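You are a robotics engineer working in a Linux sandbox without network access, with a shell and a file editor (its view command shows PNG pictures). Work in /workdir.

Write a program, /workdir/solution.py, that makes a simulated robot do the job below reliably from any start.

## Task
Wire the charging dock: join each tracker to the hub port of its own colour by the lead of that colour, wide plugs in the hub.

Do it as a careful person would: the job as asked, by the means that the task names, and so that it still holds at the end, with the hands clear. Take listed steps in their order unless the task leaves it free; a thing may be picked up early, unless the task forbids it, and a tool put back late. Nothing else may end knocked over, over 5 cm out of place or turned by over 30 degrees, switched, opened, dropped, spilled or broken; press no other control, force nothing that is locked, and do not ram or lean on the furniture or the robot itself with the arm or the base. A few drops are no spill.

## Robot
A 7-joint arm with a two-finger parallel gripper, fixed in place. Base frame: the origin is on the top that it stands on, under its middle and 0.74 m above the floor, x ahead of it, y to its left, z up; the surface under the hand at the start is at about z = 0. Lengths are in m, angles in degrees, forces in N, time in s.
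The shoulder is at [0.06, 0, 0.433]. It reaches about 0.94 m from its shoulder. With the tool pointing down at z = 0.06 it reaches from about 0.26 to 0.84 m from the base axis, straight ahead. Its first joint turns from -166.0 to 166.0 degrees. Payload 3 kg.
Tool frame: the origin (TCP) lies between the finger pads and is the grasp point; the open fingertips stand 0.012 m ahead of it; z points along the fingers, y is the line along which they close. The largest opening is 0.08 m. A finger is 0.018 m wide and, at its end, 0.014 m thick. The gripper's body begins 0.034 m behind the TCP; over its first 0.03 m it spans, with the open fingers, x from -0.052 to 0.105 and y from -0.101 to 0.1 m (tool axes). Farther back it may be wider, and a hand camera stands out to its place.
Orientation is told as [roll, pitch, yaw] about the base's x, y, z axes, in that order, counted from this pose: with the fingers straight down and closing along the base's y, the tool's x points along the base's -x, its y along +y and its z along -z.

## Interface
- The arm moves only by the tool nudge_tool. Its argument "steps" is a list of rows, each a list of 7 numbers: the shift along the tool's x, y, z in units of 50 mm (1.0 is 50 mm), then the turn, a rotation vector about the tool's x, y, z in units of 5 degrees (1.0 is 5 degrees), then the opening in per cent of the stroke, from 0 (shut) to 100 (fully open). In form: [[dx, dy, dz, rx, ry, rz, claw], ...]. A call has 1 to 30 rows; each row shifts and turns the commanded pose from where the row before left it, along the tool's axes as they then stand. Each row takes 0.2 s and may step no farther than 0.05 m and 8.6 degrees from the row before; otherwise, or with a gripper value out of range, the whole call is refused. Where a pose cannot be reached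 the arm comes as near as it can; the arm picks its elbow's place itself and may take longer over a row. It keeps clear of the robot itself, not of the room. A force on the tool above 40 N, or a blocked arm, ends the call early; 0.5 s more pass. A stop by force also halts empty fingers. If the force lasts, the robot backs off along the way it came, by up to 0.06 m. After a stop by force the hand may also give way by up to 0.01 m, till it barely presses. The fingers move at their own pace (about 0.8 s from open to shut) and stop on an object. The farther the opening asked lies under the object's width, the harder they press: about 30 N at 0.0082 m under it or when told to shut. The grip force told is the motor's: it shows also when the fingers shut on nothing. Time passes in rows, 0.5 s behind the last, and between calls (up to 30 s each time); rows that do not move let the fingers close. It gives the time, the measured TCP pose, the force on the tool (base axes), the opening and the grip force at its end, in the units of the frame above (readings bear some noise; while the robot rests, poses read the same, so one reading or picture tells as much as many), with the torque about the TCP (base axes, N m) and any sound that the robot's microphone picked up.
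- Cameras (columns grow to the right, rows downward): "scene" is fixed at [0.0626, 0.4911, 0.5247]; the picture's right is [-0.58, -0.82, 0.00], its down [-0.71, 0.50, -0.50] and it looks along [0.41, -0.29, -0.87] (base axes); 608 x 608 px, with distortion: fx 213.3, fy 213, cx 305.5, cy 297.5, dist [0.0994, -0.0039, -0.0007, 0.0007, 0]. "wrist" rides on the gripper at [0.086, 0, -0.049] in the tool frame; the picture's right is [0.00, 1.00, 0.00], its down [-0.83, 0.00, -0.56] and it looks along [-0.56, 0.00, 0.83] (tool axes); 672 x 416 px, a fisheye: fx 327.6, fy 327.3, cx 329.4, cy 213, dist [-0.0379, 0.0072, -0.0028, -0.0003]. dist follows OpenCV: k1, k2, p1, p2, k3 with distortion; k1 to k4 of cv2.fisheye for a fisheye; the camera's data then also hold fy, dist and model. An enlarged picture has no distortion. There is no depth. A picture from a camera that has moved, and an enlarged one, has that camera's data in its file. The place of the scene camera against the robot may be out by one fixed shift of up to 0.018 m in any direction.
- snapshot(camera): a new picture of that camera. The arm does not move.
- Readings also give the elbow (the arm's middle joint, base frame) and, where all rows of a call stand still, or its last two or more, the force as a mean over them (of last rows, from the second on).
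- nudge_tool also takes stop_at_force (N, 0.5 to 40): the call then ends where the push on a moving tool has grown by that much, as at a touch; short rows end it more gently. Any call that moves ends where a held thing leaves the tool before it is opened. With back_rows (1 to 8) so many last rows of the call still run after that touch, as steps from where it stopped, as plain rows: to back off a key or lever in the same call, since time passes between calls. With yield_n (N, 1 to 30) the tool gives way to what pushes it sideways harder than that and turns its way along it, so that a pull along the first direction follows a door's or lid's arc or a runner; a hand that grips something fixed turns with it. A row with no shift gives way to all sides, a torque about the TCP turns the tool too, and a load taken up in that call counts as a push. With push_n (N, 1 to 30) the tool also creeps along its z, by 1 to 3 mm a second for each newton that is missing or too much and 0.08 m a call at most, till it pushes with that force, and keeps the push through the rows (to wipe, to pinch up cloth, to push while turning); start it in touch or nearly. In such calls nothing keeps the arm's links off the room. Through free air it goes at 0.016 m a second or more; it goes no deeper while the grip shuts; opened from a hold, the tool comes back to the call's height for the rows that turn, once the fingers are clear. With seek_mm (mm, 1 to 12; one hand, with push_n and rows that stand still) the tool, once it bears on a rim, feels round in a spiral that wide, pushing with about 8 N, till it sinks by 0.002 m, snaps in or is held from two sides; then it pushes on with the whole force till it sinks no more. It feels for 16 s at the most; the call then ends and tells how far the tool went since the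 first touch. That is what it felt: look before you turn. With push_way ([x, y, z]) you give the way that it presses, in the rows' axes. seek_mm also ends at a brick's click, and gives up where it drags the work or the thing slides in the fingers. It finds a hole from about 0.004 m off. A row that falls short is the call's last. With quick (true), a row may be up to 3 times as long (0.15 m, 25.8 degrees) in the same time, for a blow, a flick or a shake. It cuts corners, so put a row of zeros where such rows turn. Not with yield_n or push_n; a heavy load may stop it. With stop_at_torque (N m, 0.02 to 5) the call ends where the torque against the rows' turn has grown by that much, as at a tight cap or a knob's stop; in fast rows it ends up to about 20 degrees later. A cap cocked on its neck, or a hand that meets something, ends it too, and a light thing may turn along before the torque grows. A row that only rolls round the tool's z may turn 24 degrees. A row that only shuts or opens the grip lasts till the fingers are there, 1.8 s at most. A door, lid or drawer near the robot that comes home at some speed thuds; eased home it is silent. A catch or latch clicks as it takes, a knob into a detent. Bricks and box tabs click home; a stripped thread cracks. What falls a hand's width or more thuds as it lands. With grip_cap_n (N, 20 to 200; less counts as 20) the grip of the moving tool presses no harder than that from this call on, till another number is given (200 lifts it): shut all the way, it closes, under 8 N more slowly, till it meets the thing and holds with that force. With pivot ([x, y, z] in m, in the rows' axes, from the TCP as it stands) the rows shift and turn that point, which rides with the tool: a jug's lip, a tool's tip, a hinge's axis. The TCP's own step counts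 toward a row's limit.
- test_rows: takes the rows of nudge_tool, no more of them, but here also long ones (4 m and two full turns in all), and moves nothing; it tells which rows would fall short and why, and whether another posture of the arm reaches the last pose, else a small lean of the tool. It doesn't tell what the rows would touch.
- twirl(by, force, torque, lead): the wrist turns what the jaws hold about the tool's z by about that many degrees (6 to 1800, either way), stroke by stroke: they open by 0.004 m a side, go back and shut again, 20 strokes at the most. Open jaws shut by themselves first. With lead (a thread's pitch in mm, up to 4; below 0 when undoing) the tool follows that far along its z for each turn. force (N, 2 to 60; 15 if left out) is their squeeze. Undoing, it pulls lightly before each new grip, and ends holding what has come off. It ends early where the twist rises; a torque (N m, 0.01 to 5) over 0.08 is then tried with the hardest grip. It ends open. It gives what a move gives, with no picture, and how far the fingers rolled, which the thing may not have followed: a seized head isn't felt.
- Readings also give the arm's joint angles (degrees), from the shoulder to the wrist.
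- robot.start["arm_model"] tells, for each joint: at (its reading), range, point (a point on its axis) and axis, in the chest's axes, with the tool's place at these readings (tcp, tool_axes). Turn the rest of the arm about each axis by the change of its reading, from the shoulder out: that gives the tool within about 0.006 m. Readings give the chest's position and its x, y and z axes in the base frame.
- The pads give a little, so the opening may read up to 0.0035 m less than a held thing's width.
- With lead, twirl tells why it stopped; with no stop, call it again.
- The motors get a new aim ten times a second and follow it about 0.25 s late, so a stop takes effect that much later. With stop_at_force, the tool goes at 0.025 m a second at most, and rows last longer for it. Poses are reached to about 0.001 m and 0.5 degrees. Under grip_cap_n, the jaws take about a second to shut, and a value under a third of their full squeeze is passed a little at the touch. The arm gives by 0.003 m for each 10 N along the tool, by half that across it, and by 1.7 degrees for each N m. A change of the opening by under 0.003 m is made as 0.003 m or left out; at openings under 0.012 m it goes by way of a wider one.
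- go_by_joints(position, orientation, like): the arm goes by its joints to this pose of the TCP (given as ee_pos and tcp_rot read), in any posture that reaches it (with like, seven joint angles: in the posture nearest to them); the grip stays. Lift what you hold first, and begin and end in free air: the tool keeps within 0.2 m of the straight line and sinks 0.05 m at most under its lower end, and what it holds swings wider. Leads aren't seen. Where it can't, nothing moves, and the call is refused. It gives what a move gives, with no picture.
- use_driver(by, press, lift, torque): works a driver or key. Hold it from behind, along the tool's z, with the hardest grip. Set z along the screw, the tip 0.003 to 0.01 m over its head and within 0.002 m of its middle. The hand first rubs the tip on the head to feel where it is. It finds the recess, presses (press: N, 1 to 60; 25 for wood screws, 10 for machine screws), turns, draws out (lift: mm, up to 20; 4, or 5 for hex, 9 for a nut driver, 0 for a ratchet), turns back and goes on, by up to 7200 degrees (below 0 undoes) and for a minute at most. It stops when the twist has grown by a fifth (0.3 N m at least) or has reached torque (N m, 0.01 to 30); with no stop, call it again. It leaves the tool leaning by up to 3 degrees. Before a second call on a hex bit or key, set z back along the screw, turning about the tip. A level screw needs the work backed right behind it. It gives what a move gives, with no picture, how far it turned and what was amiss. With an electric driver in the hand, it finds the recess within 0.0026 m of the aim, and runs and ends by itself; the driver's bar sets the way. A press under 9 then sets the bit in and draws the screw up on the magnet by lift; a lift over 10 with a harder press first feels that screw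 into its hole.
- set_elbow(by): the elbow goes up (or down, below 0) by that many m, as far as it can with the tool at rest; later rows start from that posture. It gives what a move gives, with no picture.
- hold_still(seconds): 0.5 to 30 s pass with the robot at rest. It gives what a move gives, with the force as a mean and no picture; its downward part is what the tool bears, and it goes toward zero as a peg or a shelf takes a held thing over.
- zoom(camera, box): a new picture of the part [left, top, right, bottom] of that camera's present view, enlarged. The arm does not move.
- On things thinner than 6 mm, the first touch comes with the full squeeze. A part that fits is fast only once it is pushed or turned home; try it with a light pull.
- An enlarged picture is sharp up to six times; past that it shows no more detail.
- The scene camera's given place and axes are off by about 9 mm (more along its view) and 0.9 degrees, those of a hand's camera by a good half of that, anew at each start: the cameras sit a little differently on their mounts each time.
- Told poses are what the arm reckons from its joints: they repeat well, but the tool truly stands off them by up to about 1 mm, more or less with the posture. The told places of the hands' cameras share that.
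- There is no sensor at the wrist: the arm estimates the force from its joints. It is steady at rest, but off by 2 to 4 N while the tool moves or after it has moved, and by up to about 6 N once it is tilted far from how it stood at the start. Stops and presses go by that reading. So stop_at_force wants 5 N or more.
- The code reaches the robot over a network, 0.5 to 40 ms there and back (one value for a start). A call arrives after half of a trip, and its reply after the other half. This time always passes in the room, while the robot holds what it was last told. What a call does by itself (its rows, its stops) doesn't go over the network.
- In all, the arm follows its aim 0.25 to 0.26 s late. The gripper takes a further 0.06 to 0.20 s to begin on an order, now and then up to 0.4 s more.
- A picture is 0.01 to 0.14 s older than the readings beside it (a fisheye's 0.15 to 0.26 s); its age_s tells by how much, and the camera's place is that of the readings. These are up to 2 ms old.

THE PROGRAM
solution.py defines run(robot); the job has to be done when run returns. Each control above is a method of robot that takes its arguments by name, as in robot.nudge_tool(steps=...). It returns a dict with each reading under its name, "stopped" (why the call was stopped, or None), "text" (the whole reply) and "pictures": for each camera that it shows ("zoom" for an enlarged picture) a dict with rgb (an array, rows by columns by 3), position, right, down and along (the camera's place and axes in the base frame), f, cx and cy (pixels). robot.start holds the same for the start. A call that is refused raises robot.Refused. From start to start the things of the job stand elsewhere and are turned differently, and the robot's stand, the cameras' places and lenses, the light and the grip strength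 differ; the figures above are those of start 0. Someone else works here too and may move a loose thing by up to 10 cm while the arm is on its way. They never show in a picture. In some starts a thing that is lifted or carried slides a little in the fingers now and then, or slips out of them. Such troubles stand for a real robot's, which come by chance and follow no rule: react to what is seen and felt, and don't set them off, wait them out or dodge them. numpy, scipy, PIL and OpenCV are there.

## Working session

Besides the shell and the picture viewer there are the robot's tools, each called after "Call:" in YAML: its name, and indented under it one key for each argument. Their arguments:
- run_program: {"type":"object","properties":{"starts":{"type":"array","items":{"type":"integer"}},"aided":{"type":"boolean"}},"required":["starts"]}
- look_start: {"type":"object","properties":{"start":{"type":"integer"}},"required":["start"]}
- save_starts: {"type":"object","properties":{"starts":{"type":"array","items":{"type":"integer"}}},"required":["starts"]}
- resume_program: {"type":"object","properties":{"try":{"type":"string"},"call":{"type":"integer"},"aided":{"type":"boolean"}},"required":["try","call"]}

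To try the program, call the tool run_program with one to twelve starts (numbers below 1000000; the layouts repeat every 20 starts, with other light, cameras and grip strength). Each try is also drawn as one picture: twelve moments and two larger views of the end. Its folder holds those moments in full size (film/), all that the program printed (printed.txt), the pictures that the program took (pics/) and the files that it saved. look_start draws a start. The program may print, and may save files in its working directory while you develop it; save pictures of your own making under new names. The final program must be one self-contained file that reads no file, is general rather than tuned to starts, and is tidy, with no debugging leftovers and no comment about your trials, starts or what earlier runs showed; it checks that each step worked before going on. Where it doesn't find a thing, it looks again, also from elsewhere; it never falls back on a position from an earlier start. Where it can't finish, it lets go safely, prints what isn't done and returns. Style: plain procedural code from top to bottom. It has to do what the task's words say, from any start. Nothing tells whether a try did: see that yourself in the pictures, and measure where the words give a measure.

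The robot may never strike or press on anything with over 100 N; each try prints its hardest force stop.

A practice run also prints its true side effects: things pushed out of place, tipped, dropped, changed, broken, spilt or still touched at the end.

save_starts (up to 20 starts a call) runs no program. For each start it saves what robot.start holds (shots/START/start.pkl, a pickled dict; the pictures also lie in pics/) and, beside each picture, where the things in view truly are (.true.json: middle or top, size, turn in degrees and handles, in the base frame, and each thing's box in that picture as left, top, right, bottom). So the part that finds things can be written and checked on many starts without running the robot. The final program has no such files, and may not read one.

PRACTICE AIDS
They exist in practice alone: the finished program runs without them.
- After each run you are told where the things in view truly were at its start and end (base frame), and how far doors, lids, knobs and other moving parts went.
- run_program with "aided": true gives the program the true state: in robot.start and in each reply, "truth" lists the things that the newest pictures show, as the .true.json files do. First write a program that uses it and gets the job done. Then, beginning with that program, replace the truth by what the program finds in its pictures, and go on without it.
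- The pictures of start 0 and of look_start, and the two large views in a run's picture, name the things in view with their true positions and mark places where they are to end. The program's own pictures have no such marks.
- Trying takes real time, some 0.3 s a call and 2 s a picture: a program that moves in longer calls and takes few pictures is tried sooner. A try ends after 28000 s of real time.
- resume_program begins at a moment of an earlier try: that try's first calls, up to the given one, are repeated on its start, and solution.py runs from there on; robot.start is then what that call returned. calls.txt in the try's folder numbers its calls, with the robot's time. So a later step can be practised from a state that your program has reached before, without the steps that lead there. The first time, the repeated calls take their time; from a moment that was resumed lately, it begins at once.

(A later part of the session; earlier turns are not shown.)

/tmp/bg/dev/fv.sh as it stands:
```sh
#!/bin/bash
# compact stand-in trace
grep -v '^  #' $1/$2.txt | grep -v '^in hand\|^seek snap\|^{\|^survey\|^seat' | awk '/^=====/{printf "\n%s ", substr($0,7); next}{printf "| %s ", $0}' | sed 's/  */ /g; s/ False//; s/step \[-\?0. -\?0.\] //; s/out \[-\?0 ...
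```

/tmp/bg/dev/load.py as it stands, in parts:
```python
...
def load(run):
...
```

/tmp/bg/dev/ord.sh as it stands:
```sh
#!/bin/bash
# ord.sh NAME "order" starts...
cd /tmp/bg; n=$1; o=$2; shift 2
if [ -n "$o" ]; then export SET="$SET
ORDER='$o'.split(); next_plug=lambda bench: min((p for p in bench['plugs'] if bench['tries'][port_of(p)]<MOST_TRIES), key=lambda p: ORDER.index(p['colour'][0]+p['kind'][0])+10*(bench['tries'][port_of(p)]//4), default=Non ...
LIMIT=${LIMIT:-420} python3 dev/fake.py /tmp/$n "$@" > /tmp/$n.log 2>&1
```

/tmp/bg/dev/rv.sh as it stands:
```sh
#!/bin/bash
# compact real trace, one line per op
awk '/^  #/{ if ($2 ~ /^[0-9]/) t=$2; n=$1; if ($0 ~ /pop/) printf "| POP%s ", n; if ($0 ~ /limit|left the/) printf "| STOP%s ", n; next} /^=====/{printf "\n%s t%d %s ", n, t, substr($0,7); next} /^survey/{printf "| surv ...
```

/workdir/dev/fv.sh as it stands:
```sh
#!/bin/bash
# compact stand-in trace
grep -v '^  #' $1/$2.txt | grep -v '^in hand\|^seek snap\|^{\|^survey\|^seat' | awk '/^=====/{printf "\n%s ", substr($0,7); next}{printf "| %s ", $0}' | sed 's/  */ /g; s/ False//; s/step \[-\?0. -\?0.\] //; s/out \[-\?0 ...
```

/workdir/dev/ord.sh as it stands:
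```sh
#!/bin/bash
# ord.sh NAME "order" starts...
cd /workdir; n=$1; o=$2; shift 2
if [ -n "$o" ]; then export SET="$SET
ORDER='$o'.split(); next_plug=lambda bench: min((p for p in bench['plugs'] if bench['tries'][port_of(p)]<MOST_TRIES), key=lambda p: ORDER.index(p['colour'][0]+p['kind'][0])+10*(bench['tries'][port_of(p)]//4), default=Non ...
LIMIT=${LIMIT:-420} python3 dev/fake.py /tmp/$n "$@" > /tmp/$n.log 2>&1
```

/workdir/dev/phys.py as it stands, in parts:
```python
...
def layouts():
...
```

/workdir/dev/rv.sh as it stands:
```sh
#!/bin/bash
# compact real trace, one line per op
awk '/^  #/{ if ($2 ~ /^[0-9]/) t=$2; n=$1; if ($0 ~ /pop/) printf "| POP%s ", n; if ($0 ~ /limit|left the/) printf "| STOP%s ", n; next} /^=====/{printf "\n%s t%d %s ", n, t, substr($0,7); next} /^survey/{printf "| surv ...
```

```bash
cd /workdir; for s in 44 47 50; do echo "=== $s"; dev/rv.sh runs/015_start$s 330; done; ls runs/015_start44
```

```text
=== 44
| calibration [2.94 -4.79 4.49 4.57 11.21 12.55 3.06] [376. 271.89 0.68 -4.86] 0.3 [60, 42, 51, 180, 180] | rims [0.84 0.86 0.84 0.81 0.82 0.17] | calibration [3.8 -4.22 4.14 6.03 7.5 8.66 5.54] [376.12 272.18 0.55 0.29] 0.34 [60, 30, 42, 204, 204, 45, 36] | discs [0.118, 0.19, -0.262, -0.118, -0.19] [[0.4, 0.12, -0.83, -1.06, -
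#22 t28 yellow narrow 0.86 [32.6 42.7] 8 -0.24 | grip body at 0 tilt 14 open 18 price 0.00 | in hand narrow 0.74 [1.6 1.6 0. -13.4 0.] 0.86 [1.5 -2.6 2.8 -10.7 -68.6] | seek snap -4.0 [-0.0003, -0.0057, 0.0014] | seat yellow narrow 0.55 [0. -0.7 -0. 21.7 0.] 
#36 t54 yellow wide 0.95 [110.3 41.4] -31 0.37 | grip body at 0 tilt 14 roll 4 open 22 price 0.12 | in hand wide 0.88 [1.4 1.1 0. -19.7 0.] 0.81 [1.4 0.9 0.4 -13.9 -19.4] | seek 2.6 [-0.0003, -0.003, -0.0005] | seat yellow wide 0.78 [0.6 1.7 0. -33.3 0.] | seat yellow wide 0.78 [0.2 1.6 0. -27.9 0.] 
#52 t83 yellow wide proud | press True True 0.0051 [-5.5, 31.9, 0.4] | seat yellow wide 0.63 [-0.1 -0.3 0. -10.8 0.] 
#65 t101 blue wide 0.96 [-101.7 48.1] 4 0.46 | grip body at 0 tilt 14 open 22 price 0.00 | in hand wide 0.88 [1.7 1.7 -0. -4.9 0.] 0.88 [1.7 1.8 -0.1 -7.4 -11.3] | seek snap -0.9 [-0.0003, -0.0075, 0.001] | seat blue wide 0.76 [-0.6 -1.8 0. 8.7 0.] 
#80 t129 blue narrow 0.9 [-150.9 41.1] -47 -0.31 | grip body at 0 tilt 25 turn 10 roll 4 open 22 price 0.29 | in hand narrow 0.87 [1.6 -2.1 -0. -16.1 0.] 0.9 [1.5 -3.7 2. -15.7 -19.8] | seek 0.5 [0.0003, -0.0037, 0.0039] | press True False 0.0051 [0.0, -0.1, -0.2] | seat blue narrow 0.62 [0.2 -2. 0. -27.7 0.] 
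#97 t173 white wide 0.98 [-243.4 24.2] -19 0.31 | grip any at 0 tilt 30 roll 4 open 22 price 3.42 | put down [-185. 80.] 17 | STOP#103 
#109 t188 white wide 0.99 [-244.7 22.] -23 0.32 | grip any at 0 tilt 30 roll 4 open 22 price 3.42 | put down [-185. 60.] 17 
#120 t205 white wide 0.8 [-183.8 60.8] 16 0.29 | grip collar at -23 tilt 7 open 12 run-in -2 price 0.63 | in hand wide 1.03 [1. 1.2 -0. -47.5 0.] 0.91 [1. -0.4 0.7 -38.7 -100.2] | in hand narrow 0.86 [3. 1.2 0. 21.6 0.] 0.89 [2.6 -3.3 2.3 12.6 -213.7] | seek 3.7 [-0.0008, -0.0025, -0.002] | press True True 0.0051 [1.8, 32.7, 0.9
#140 t253 white narrow 0.86 [-190.7 66.5] -57 -0.46 | grip body at 0 tilt 25 roll 4 open 18 price 0.17 | in hand narrow 1.08 [1.9 -0.6 -0. -8.3 0.] 1.08 [1.9 -0.7 -0.6 -4.6 -57.] | seek snap -1.9 [0.0004, -0.0062, 0.0022] | seat white narrow 0.96 [0.1 -2.1 0. 2.2 0.] 
#154 t280 green narrow 0.75 [-60.3 119.8] -65 -0.26 | grip body at 0 tilt 14 open 18 out [17. 8.] price 4.08 | take failed 3.3 0.0125 
#162 t294 green narrow 0.86 [-60.4 118.7] -66 -0.43 | grip body at 1 tilt 35 open 18 out [14. 6.] price 4.20 | in hand narrow 0.96 [0.9 -0.9 0. -38.7 0.] 0.95 [0.8 -2. 2.6 -39.5 30.1] | seek snap -2.3 [0.0, -0.0059, 0.0016] | seat green narrow 0.74 [0.1 -1.8 0. -45.6 0.] 
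#180 t324 green wide 0.74 [66.7 97.3] 91 0.24 | grip body at 0 tilt 25 turn -10 roll -4 open 26 run-in 30 price 7.71 | STOP#187 | survey 
#197 t351 green wide 0.77 [53.1 108.5] 68 0.14 | grip cord at -36 tilt 7 turn 45 open 18 out [-59. 12.] price 4.37 | put down [-125. 170.] 34 
#212 t379 green wide 0.77 [-114. 221.7] 114 True -0.1 | grip any at 0 tilt 7 open 15 price 3.30 | put down [-110. 170.] 34 
#223 t399 green wide 0.78 [-102.1 176.6] 53 0.3 | grip body at 0 tilt 25 turn 10 open 26 price 0.23 | take failed 0.2 0.0086 
#231 t413 red narrow 0.92 [145.5 79.6] -17 -0.45 | grip body at 0 tilt 14 open 18 out [5. 15.] price 0.00 | in hand narrow 0.83 [1.9 0.2 0. -9.5 0.] 0.84 [1.8 -2.2 1.7 -5.9 -44.2] | seek snap -1.7 [-0.0003, -0.005, 0.0011] | seat red narrow 0.64 [-0.2 -1.8 0. 14.5 0.] 
#246 t436 red wide 0.95 [201.6 59.] 6 0.35 | grip collar at -23 tilt 7 open 12 run-in -2 price 0.50 | in hand wide 0.85 [1.3 -6.5 0. -18.7 0.] 0.86 [1.3 -5.8 -0.2 -18.2 -56.9] | seek 1.2 [0.0004, -0.0032, 0.0004] | seat red wide 0.86 [-0.3 1. 0. 5.5 0.] | seat red wide 0.86 [-0.5 1.2 0. 2.1 0.] 
#262 t475 red wide proud | press True 0.0051 [-2.7, 0.5, 1.7] | seat red wide 0.73 [-0.3 -2. 0. -3.5 0.] 
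#274 t490 green wide 0.78 [-99.2 181.9] 63 -0.3 | grip collar at -23 tilt 7 open 12 run-in -2 price 0.85 | in hand wide 0.43 [2.3 8. -0. 38.5 0.] 0.6 [2.7 12.2 -2.4 20.9 -134.5] | put down [-185. 145.] 0 
#288 t512 green wide 0.68 [-162. 148.1] -21 True -0.08 | grip any at 10 tilt 7 open 15 price 3.41 | put down [-200. 100.] 0 
#299 t533 green wide 0.72 [-179.7 104.4] 16 -0.19 | grip collar at -23 tilt 7 open 22 run-in 12 out [-3. 10.] price 1.28 | take failed 2.6 0.0082 
#308 t546 green wide 0.73 [-176.9 124.5] 2 -0.45 | grip cord at -40 tilt 7 turn -105 open 12 out [39. 45.] price 4.13 | put down [-110. 170.] 34 
#321 t568 green wide 0.78 [-116.3 157.9] -9 -0.28 | grip collar at -24 tilt 7 turn 8 open 25 run-in 24 price 1.18 | in hand wide 0.41 [-1.4 8.2 0. -20.6 0.] 0.43 [-1.1 10.1 -2.2 -3.2 -24.6] | put down [-155. 170.] 17 
#337 t591 green wide 0.76 [-115.5 157.5] -14 0.17 | grip collar at -23 tilt 7 open 12 run-in -2 price 0.83 | in hand wide 0.43 [2.5 9.1 -0. -5.1 0.] 0.63 [2.3 11.7 -4.2 -16.1 -253.1] | in hand wide 0.48 [-0.3 2.2 0. 30.6 0.] 0.53 [-0.1 4.4 -1.7 32.9 97.7] | put down [-50. 80.] 52 
#354 t617 green wide 0.84 [-56.4 77.4] 45 0.36 | grip any at 0 tilt 7 roll -8 open 22 price 3.36 | take failed 0.1 0.0168 
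#362 t629 green wide 0.83 [-56.8 78.8] 45 0.33 | grip collar at -24 tilt 7 turn -8 open 25 run-in 24 out [-37. 37.] price 3.27 | take failed 0.6 0.016 
#371 t642 green wide 0.76 [-69.7 89.7] 35 0.47 | grip collar at -23 tilt 7 open 22 run-in 24 out [-31. 43.] price 4.89 | take failed 0.5 0.0168 
#380 t656 green wide 0.69 [-80.4 104.8] 26 0.26 | grip any at 10 tilt 7 open 22 price 5.71 | take failed -0.2 0.0168 
#388 t669 green wide 0.7 [-79.9 104.4] 28 0.24 | grip cord at -32 tilt 20 turn -77 open 12 out [-4. 60.] price 6.12 | take failed 3.0 0.0027 
#399 t688 green wide 0.69 [-78.5 142.4] 44 0.24 | grip collar at -23 tilt 7 open 12 run-in -2 out [-34. 34.] price 5.45 | in hand wide 0.44 [1.5 7.5 0. -3.1 0.] 0.53 [1.7 3.8 4. 12.8 119.5] | put down [-65. 60.] 34 
#416 t717 green wide 0.96 [-69.4 92.] 19 0.37 | grip collar at -23 tilt 7 open 22 run-in 48 out [-17. 50.] price 3.42 | POP#422 | STOP#422 | take failed -0.3 0.0047 | STOP#425 | seat green narrow 0.14 [0.3 8.1 0. 50.4 0.] | seat white narrow 0.62 [-2.8 1.1 0. 65.2 0.] | POP#427 | seat blue narrow 0.01 [0.5 -0.1 0. 19.2 0.] | sea

=== 47
| calibration [-4.46 0.48 -2.96 -5.36 0.85 8.15 -0.12] [376.18 270.4 0.11 -7.95] 0.26 [56, 60, 59, 180, 180] | rims [0.88 0.85 0.88 0.82 0.77 0.16] | calibration [-3.25 0.71 -3.48 -4.06 -3.39 2.22 1.48] [376. 270.35 0.17 0.5] 0.59 [58, 60, 63, 206, 204, 47, 51] | discs [0.19, 0.118, -0.19, -0.118, -0.262] [[0.11, 0.4, -0.14, -1.
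#22 t30 yellow narrow 0.9 [48.7 56.8] -1 -0.39 | grip body at 0 tilt 14 open 18 price 0.00 | in hand narrow 0.84 [1.1 -0.7 0. 3.3 0.] 0.81 [1.2 -1.6 0.3 1.3 -90.9] | seek snap -2.1 [-0.0001, -0.0056, 0.0012] | seat yellow narrow 0.62 [0.3 -1.3 0. 17.6 0.] 
#36 t52 yellow wide 0.93 [105.4 62.2] -56 0.33 | grip body at 0 tilt 14 roll 8 open 22 price 0.24 | in hand wide 0.87 [1. -0.4 -0. -4.2 0.] 0.87 [1. 0.5 -1.1 -5.9 -6.] | seek snap -0.5 [-0.0009, -0.0065, 0.0021] | seat yellow wide 0.79 [-0.5 -0.2 0. 27.1 0.] 
#50 t84 blue wide 0.98 [-102.4 108.8] 17 0.47 | grip body at 0 tilt 14 open 22 price 0.00 | in hand wide 0.71 [1.2 0.3 -0. 7. 0.] 0.84 [1.1 1.9 -2.5 4.7 1.5] | seek 4.3 [-0.0001, -0.0054, -0.0012] | press True True 0.0039 [-2.1, 29.0, -0.5] | seat blue wide 0.85 [-0.2 -0.9 -0. 2.7 0.] 
#69 t117 blue narrow 0.9 [-142.5 75.3] -52 -0.3 | grip body at 0 tilt 14 roll 4 open 18 price 0.12 | in hand narrow 0.85 [0.8 -1. 0. -5.4 0.] 0.85 [0.8 -1. 0.1 -4.9 -0.9] | seek snap -1.5 [-0.0009, -0.0055, 0.0011] | seat blue narrow 0.72 [-0.2 -1.1 0. 7.6 0.] 
#83 t146 white wide 0.98 [-173. 26.3] -15 0.35 | grip collar at -23 tilt 7 open 12 run-in -1 price 0.50 | in hand wide 0.99 [1.1 -1.2 0. 9.7 0.] 1.03 [1. -1.4 -0.7 -7.3 -144.] | in hand narrow 0.83 [-0.3 -0.9 -0. -90. 0.] 0.78 [1.2 -10.2 8.2 -63.3 -163.8] | seek snap -1.5 [-0.0006, -0.0064, 0.0014] | seat white wide 0.96 [0.3 -1
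#101 t176 white narrow 0.83 [-194.7 43.4] -67 -0.43 | grip body at 0 tilt 14 roll 11 open 18 price 0.33 | in hand narrow 0.94 [1.1 -1.5 0. -30.9 0.] 1.02 [1. -3.9 0.9 -27.4 -231.4] | seek snap -1.7 [-0.0005, -0.0055, 0.0005] | seat white narrow 0.96 [-0.4 -0.6 0. 19.5 0.] 
#115 t203 green narrow 0.98 [-53.2 77.8] -1 -0.39 | grip body at 0 tilt 25 open 18 price 0.05 | in hand narrow 0.93 [1.2 -0.1 0. -2.7 0.] 0.93 [1.2 0.4 -0.7 -1.7 -14.] | seek 1.2 [-0.0009, -0.0027, -0.0012] | press True True 0.0037 [-1.3, 29.6, -0.1] | seat green narrow 0.8 [-0. -1.1 -0. -17.9 0.] 
#134 t238 green wide 0.85 [-3.8 54.7] 57 0.17 | grip cord at -52 tilt 7 turn -4 open 12 out [-50. 32.] price 4.15 | put down [-95. 170.] 34 
#149 t262 green wide 0.95 [-90.1 213.9] 72 0.23 | grip body at 0 tilt 14 open 22 price 0.00 | in hand wide 0.74 [0.9 1. -0. 9.2 0.] 0.83 [0.8 2.6 -2.5 9.3 -0.5] | seek snap 0.7 [-0.0003, -0.0094, -0.0017] | seat green wide 0.95 [-0.2 -1.4 0. 1.5 0.] 
#163 t288 red narrow 0.93 [151.5 28.5] 33 -0.36 | grip body at 0 tilt 25 roll -4 open 18 price 0.17 | in hand narrow 0.95 [1.4 -0.4 0. 6.4 0.] 0.95 [1.4 -0.6 0.4 3.5 8.9] | seek -5.9 [-0.0003, -0.0094, 0.0073] | in hand narrow 0.96 [-0.3 3.9 0. -5.1 0.] 0.96 [-0.3 4.2 -0.6 -7.9 -24.5] | seek -2.4 [-0.0014, -0.0059, 0.0006] | sea
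#189 t354 red narrow 0.95 [112.2 24.] 6 -0.49 | grip body at 0 tilt 14 open 18 price 0.00 | in hand narrow 0.58 [1.1 0.2 0. 15.9 0.] 0.82 [1.2 0.6 1.8 5.9 -223.9] | seek snap -1.7 [0.0001, -0.0054, 0.0007] | seat red narrow 0.73 [-0.8 -1.4 0. 8.3 0.] 
#203 t378 red wide 0.96 [201.3 67.7] 40 0.48 | grip collar at -23 tilt 7 open 12 run-in -1 price 0.80 | in hand wide 0.85 [1. 0.9 0. -12.6 0.] 0.88 [0.9 2.4 -1.9 -8.8 -7.1] | seek 3.9 [-0.0009, -0.002, -0.0013] | press True True 0.0048 [0.0, 37.3, 0.5] | seat red wide 0.84 [-0.2 -1.3 0. 6. 0.] | seat green narrow 0.79 [0.2 -1.1 

=== 50
| calibration [-0.15 -5.5 -8.31 -2.87 -0.63 -7.12 5.7] [374.54 271.57 0.52 4.59] 0.27 [60, 60, 71, 180, 180] | rims [0.84 0.82 0.81 0.87 0.83 0.18] | calibration [-0.68 -5.41 -9.57 -2.37 1.08 -4.97 13.06] [374.65 271.62 0.43 1.57] 0.36 [60, 60, 70, 204, 216, 52, 52] | discs [-0.262, -0.19, 0.19, -0.118, 0.118] [[-0.82, -0.16, 0.
#22 t28 blue wide 0.94 [-31.5 88.8] -9 0.35 | grip body at 0 tilt 14 open 22 out [2. 10.] price 0.00 | in hand wide 0.86 [-0.3 0.7 0. 2.6 0.] 0.85 [-0.2 0.3 0.5 2. 3.9] | seek snap -0.4 [0.0002, -0.0077, 0.0009] | seat blue wide 0.78 [0.4 -2.1 0. 4. 0.] 
#37 t52 blue narrow 0.95 [-88.1 93.5] -40 -0.51 | grip body at 0 tilt 14 open 18 price 0.00 | in hand narrow 0.76 [-0.4 0.7 -0. 0.5 0.] 0.84 [-0.4 -1.5 1. -3.8 -140.5] | seek 0.4 [-0.0019, -0.0035, -0.0005] | press True False 0.0042 [-1.4, -0.4, 4.1] | seat blue narrow 0.65 [0.4 -1. 0. -5.7 0.] 
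#54 t84 green narrow 0.98 [8.9 45.4] -62 -0.54 | grip body at 0 tilt 14 roll 11 open 18 price 0.33 | in hand narrow 0.86 [-0.2 1.1 -0. -6.4 0.] 0.86 [-0.1 0.3 0.9 -8.3 -20.8] | seek 3.3 [0.0003, -0.0024, 0.0] | press True True 0.0045 [0.7, 27.2, 0.7] | seat green narrow 0.77 [0.3 -1.4 0. -16.8 0.] 
#75 t125 green wide 0.76 [12. 88.7] 33 0.24 | grip cord at -48 tilt 7 turn 64 open 12 out [-52. 30.] price 4.09 | put down [-110. 170.] 34 
#88 t149 green wide 0.97 [-111.9 168.1] 29 0.44 | grip body at 0 tilt 14 open 22 price 0.00 | in hand wide 0.86 [-0.2 0.7 -0. 4. 0.] 0.87 [-0.2 0.6 0.1 3.8 17.3] | seek snap -0.6 [0.0005, -0.0067, 0.0009] | seat green wide 0.89 [0.3 -1.9 -0. -0.7 0.] 
#102 t173 red narrow 0.92 [146.6 107.9] -32 -0.44 | grip body at 0 tilt 14 open 18 price 0.00 | in hand narrow 0.81 [-0.3 1. -0. 1.5 0.] 0.81 [-0.2 -1.4 1.8 -1.3 -67.3] | seek snap -0.9 [0.0, -0.0058, 0.0008] | seat red narrow 0.61 [0.2 -1. 0. 12.9 0.] 
#116 t195 red wide 0.92 [196.2 67.] 18 0.49 | grip collar at -23 tilt 7 open 12 run-in -2 price 0.50 | in hand wide 0.91 [-0.8 0.9 0. -13.6 0.] 0.91 [-0.7 0.8 0.2 -14.4 -1.9] | seek 6.4 [-0.0004, -0.0003, -0.0022] | in hand wide 0.85 [0.4 0.7 0. 4.3 0.] 0.91 [0.4 -0.5 1.2 -0.9 72.4] | seek 6.6 [-0.0007, 0.0005, 0.0023] | put dow
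#138 t261 red wide 0.91 [226.1 116.3] 85 0.34 | grip collar at -23 tilt 7 open 12 run-in -2 price 0.50 | in hand wide 0.68 [-0.5 1.1 0. -2.6 0.] 0.9 [-0.4 0.9 0.8 -5. -45.3] | seek 6.5 [-0.0011, -0.0001, -0.0014] | in hand wide 0.9 [0.3 -0.3 -0. -6.5 0.] 0.92 [0.2 -0.9 0.5 -7.6 62.7] | seek 6.4 [0.001, 0.0004, -0.0011] | put dow
#167 t340 red wide 0.92 [212.7 55.2] 45 0.35 | grip any at 0 tilt 7 roll -8 open 22 price 3.37 | put down [220. 100.] 17 
#178 t358 red wide 0.92 [220.8 92.5] 64 0.34 | grip collar at -24 tilt 7 turn 8 roll -3 open 15 run-in -2 price 0.92 | put down [205. 145.] 0 
#193 t384 yellow narrow 0.85 [32.2 122.8] -12 -0.26 | grip body at -5 tilt 14 open 18 out [3. 15.] price 0.48 | in hand narrow 0.87 [-0.3 0.6 0. -1. 0.] 0.83 [-0.2 -2.5 3. -3.4 -34.9] | seek snap -1.7 [0.0006, -0.0054, 0.0012] | seat yellow narrow 0.55 [0.6 -0.6 0. 12.5 0.] 
#209 t414 yellow wide 0.86 [96.5 99.4] -75 0.33 | grip collar at -23 tilt 7 open 12 run-in -2 out [33. 9.] price 0.50 | in hand wide 0.9 [-0.1 1.8 -0. -1.2 0.] 0.9 [-0.1 1.4 0.4 -4.4 -3.5] | seek 4.3 [-0.0003, -0.0023, -0.0019] | press True True 0.0048 [0.8, 34.8, 1.1] | seat yellow wide 0.68 [-0.2 -1.8 0. 7.8 0.] 
#228 t459 white wide 0.7 [-241.8 95.7] 12 0.25 | grip cord at -20 tilt 7 open 12 out [-12. 59.] price 3.67 | put down [-230. 170.] 0 
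#241 t477 white wide 0.82 [-217.8 166.5] 23 0.45 | grip collar at -23 tilt 7 open 12 run-in -2 price 0.50 | in hand wide 1.02 [-0.6 -0.2 -0. -8.6 0.] 0.99 [-0.5 -0.9 0.6 -10.9 -12.3] | in hand narrow 0.85 [1.7 -0.4 0. 81.7 0.] 0.85 [1.1 -6.8 5. 47.2 -156.5] | seek 2.6 [-0.0007, -0.0038, -0.0019] | press True True 0.0045 [0.3, 35
#261 t525 white narrow 0.83 [-267.7 99.] -85 -0.21 | grip body at 0 tilt 14 roll 8 open 18 run-in 11 price 1.29 | in hand narrow 0.91 [-0.3 4.6 0. -3.9 0.] 0.99 [-0.5 3.4 0.6 -10. -112.3] | seek snap 2.5 [-0.0002, -0.0069, -0.0003] | seat white narrow 0.96 [0.7 -1.4 0. -7.9 0.] 
#276 t553 red wide 0.91 [190.7 91.6] 77 0.33 | grip any at 0 tilt 7 roll -8 open 22 price 3.66 | put down [205. 145.] 0 
#289 t575 red wide 0.79 [210.3 94.6] 11 0.43 | grip collar at -24 tilt 7 turn 8 open 15 run-in -2 price 0.84 | in hand wide 0.39 [-1.4 4.8 -0. -59.7 0.] 0.63 [-0.7 -0.4 4.9 -58. -63.4] | seek 9.2 [0.0018, 0.0014, 0.0007] | in hand wide 0.64 [-0.4 -0.4 -0. -0.5 0.] 0.65 [-0.6 0.3 -1.8 -7.7 -81.1] | seek 10.6 [-0.0008, 0.0011, 0.0
#313 t644 red wide 0.78 [159.6 192.8] 22 0.2 | grip collar at -23 tilt 7 open 22 run-in 12 price 1.31 | take failed 2.9 0.0084 
#322 t659 red wide 0.79 [155.2 200.4] 30 -0.19 | grip collar at -23 tilt 7 open 22 run-in 36 price 3.22 | take failed 0.1 0.0081 
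#331 t671 red wide 0.79 [156.7 200.4] 32 -0.17 | grip any at 20 tilt 7 turn 14 open 28 price 3.72 | put down [205. 145.] 0 
#342 t689 red wide 0.78 [203.2 147.8] 6 -0.36 | grip collar at -23 tilt 7 open 12 run-in -2 price 1.28 | in hand wide 0.42 [-2. 8.4 0. -58.9 0.] 0.53 [-1.8 9.7 -2.2 -58.7 -132.3] | put down [190. 100.] 0 
#357 t713 red wide 0.9 [191.3 98.9] -3 0.35 | grip collar at -23 tilt 7 open 22 run-in 12 price 0.99 | in hand wide 0.79 [-0.3 1.4 -0. -25.1 0.] 0.83 [-0.2 1.2 0.9 -29.4 -37.3] | seek 6.2 [0.0006, -0.0008, 0.0002] | in hand wide 0.91 [-0.3 -1. 0. 8.6 0.] 0.91 [-0.3 -1.7 0.9 6.6 4.8] | seek 6.6 [0.0012, 0.0001, -0.0009] | put dow

calls.txt
film
film.png
log.pkl
pics
printed.txt
solution.py
trace.txt
```

```bash
cd /workdir; pkill -f "dev/fake.py"; pkill -f ord.sh; sleep 1; pkill -f "dev/fake.py"; ps aux | grep -c "fake.py"; cp -r src dev/src_017
python3 - <<'E'
import pickle,numpy as np
L=pickle.load(open('dev/layouts.pkl','rb'))
for n in range(20):
    hx,fy,pl=L[n]; m={c:(pl[c,'wide'][0]+pl[c,'narrow'][0])/2 for c in ['green','yellow','blue','red','white']}
    print(n,' '.join(sorted(m,key=lambda c:abs(m[c]))).ljust(30),' '.join('%s %4d/%4d y%3d'%(c[0],pl[c,'narrow'][0]*1000,pl[c,'wide'][0]*1000,pl[c,'wide'][1]*1000) for c in ['white','blue','green','yellow','red']))
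E
dev/fv.sh /tmp/o1 8 250
```

```text
1
0 green yellow blue red white    w -295/-235 y 56 b -180/-133 y107 g  -70/ -11 y 74 y   88/ 141 y 22 r  188/ 243 y 92
1 green yellow blue red white    w -277/-218 y 52 b -168/-120 y 63 g  -72/ -14 y 99 y   51/ 110 y 86 r  173/ 232 y 51
2 green red yellow blue white    w -289/-229 y103 b -192/-132 y 84 g  -73/ -25 y 57 y  106/ 165 y 37 r   75/ 135 y166
3 green yellow blue red white    w -305/-247 y 97 b -192/-136 y 84 g  -81/ -21 y 45 y   32/  92 y 22 r  148/ 201 y 64
4 green yellow blue red white    w -299/-243 y 24 b -161/-100 y 48 g  -83/ -28 y101 y   32/  92 y 50 r  147/ 203 y 62
5 green yellow blue red white    w -299/-246 y 93 b -196/-136 y 57 g  -78/ -18 y 72 y   36/  83 y103 r  153/ 212 y 57
6 green yellow blue red white    w -319/-267 y 80 b -170/-111 y 55 g  -61/ -12 y 24 y   44/  93 y 66 r  191/ 240 y 60
7 green yellow blue red white    w -230/-172 y 25 b -160/-101 y108 g  -52/   7 y 76 y   48/ 108 y 54 r  151/ 195 y 72
8 yellow green red blue white    w -285/-228 y 62 b -177/-120 y107 g   36/  96 y 41 y  -37/  21 y116 r   84/ 143 y151
9 green yellow blue red white    w -292/-241 y 68 b -117/ -63 y 26 g  -49/   5 y107 y   54/ 113 y 88 r  157/ 217 y 88
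10 green blue yellow red white    w -303/-244 y 97 b  -90/ -31 y 88 g    8/  67 y 23 y   32/  92 y104 r  147/ 196 y 75
11 yellow green blue red white    w -309/-250 y 52 b -172/-117 y 71 g   33/  93 y 48 y  -30/  28 y159 r  182/ 242 y 95
12 green yellow blue red white    w -271/-213 y154 b -182/-122 y 41 g  -19/  39 y 24 y   66/ 121 y 79 r  180/ 232 y 89
13 yellow green red blue white    w -264/-211 y104 b -158/ -99 y 91 g   13/  71 y 56 y  -27/  25 y137 r   77/ 134 y149
14 green yellow blue red white    w -296/-247 y127 b -163/-104 y 55 g  -69/  -9 y 80 y   93/ 154 y 34 r  135/ 194 y124
15 green yellow blue red white    w -279/-225 y104 b -152/ -92 y 52 g  -40/  18 y 37 y   81/ 140 y 35 r  184/ 242 y 73
16 green yellow blue red white    w -321/-265 y 91 b -148/ -90 y 20 g  -53/   6 y 22 y   76/ 135 y 26 r  169/ 228 y104
17 green yellow blue red white    w -295/-239 y 44 b -167/-106 y 59 g  -59/   0 y 42 y   61/ 113 y 90 r  167/ 219 y129
18 green yellow red blue white    w -284/-227 y104 b -168/-122 y108 g  -63/  -8 y108 y   73/ 125 y 36 r   69/ 129 y160
19 yellow green blue red white    w -273/-221 y126 b -169/-109 y 94 g   25/  79 y 90 y  -30/  31 y153 r  148/ 197 y144

0 green narrow 1.0 [36.2 37.9] 2 -0.52 | grip body at 0 tilt 25 open 18 price 0.05 | [held] greennarrow 
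1 green wide 1.0 [35.6 82.5] 62 0.38 | grip body at 0 tilt 14 roll -4 open 22 price 0.12 | [held] greenwide 
2 yellow narrow 0.99 [-66.2 113.3] 6 -0.45 | grip collar at -24 tilt 7 turn 8 open 21 run-in 12 out [-2. 19.] price 3.86 | [held] | take failed 3.2 0.0 
3 yellow narrow 0.96 [-60. 110.3] 4 -0.4 | grip collar at -23 tilt 7 open 12 run-in -2 out [-2. 31.] price 2.98 | [held] yellownarrow | put down [-230. 170.] -34 
4 yellow narrow 0.99 [-225.3 162.4] -46 -0.37 | grip body at 0 tilt 14 open 18 price 0.13 | [held] yellownarrow 
5 yellow wide 0.84 [-10.8 82.9] -63 -0.44 | grip body at 0 tilt 14 roll 4 open 22 price 0.12 | [held] | take failed -0.0 0.0079 
6 yellow wide 0.75 [-12.6 82.7] -67 True -0.38 | grip any at 0 tilt 7 roll 8 open 15 price 3.31 | [held] yellowwide | put down [235. 60.] 0 
7 yellow wide 1.0 [236.5 54.8] 11 0.44 | grip body at 0 tilt 14 open 22 price 0.13 | [held] yellowwide 
8 blue wide 1.0 [-131.8 77.6] -21 0.33 | grip body at 0 tilt 25 open 22 price 0.05 | [held] bluewide 
9 blue narrow 0.99 [-157.8 25.1] -43 -0.34 | grip body at 1 tilt 35 turn 30 open 32 price 1.40 | take failed 13.3 
10 blue narrow 0.99 [-156.4 24.5] -44 -0.36 | grip body at 1 tilt 35 turn 30 open 32 price 2.90 | take failed 13.3 
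11 blue narrow 0.99 [-154.3 23.4] -44 -0.47 | grip body at 1 tilt 35 turn 30 open 32 price 4.42 | take failed 13.3 
12 blue narrow 0.99 [-152.1 22.4] -44 -0.46 | grip cord at -52 tilt 20 turn 4 open 12 out [40. 44.] price 4.87 | [held] blue13 | take failed 0.0 0.0015 
13 white wide 0.96 [-214.3 34.8] 20 0.38 | grip cord at -64 tilt 7 open 12 out [-21. 56.] price 4.33 | [held] white2 | put down [-185. 80.] 0 
14 white wide 0.94 [-177.7 79. ] 3 0.44 | grip collar at -23 tilt 7 open 12 run-in -2 price 0.50 | [held] whitewide 
15 white narrow 0.92 [-183.3 53. ] -53 -0.33 | grip body at 1 tilt 35 turn 10 roll 4 open 22 price 0.54 | [held] whitenarrow 
16 red narrow 1.0 [-64.7 105.9] -28 -0.51 | grip collar at -23 tilt 7 open 12 run-in -2 out [19. 36.] price 2.87 | take failed 5.4 
17 red narrow 1.0 [-64.4 104.3] -27 -0.5 | grip cord at -60 tilt 7 turn 4 open 12 out [26. 54.] price 4.39 | [held] red14 | put down [ 25. 145.] -17 
18 red narrow 0.99 [ 23. 145.3] -17 -0.5 | grip body at 0 tilt 14 open 18 price 0.13 | [held] rednarrow 
19 red wide 0.83 [163.6 72.8] 25 0.27 | grip cord at -40 tilt 7 turn 9 open 12 out [-26. 54.] price 3.97 | [held] red1 | put down [190. 170.] 0 
20 red wide 1.0 [255.9 212.4] 88 0.31 | grip collar at -23 tilt 7 open 12 run-in -2 price 0.50 | [held] redwide 
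21 blue narrow 0.87 [-81.4 53.1] -36 -0.41 | grip cord at -28 tilt 7 open 12 out [35. 48.] price 5.50 | [held] blue15 | take failed 0.0 0.0015 
22 blue narrow 0.78 [-64.2 71.6] -29 -0.36 | grip any at -24 tilt 7 turn -15 open 24 out [14. 25.] price 3.88 | [held] bluenarrow | put down [-50. 170.] -17 | Not done: these plugs are not in their ports: narrow blue 
```

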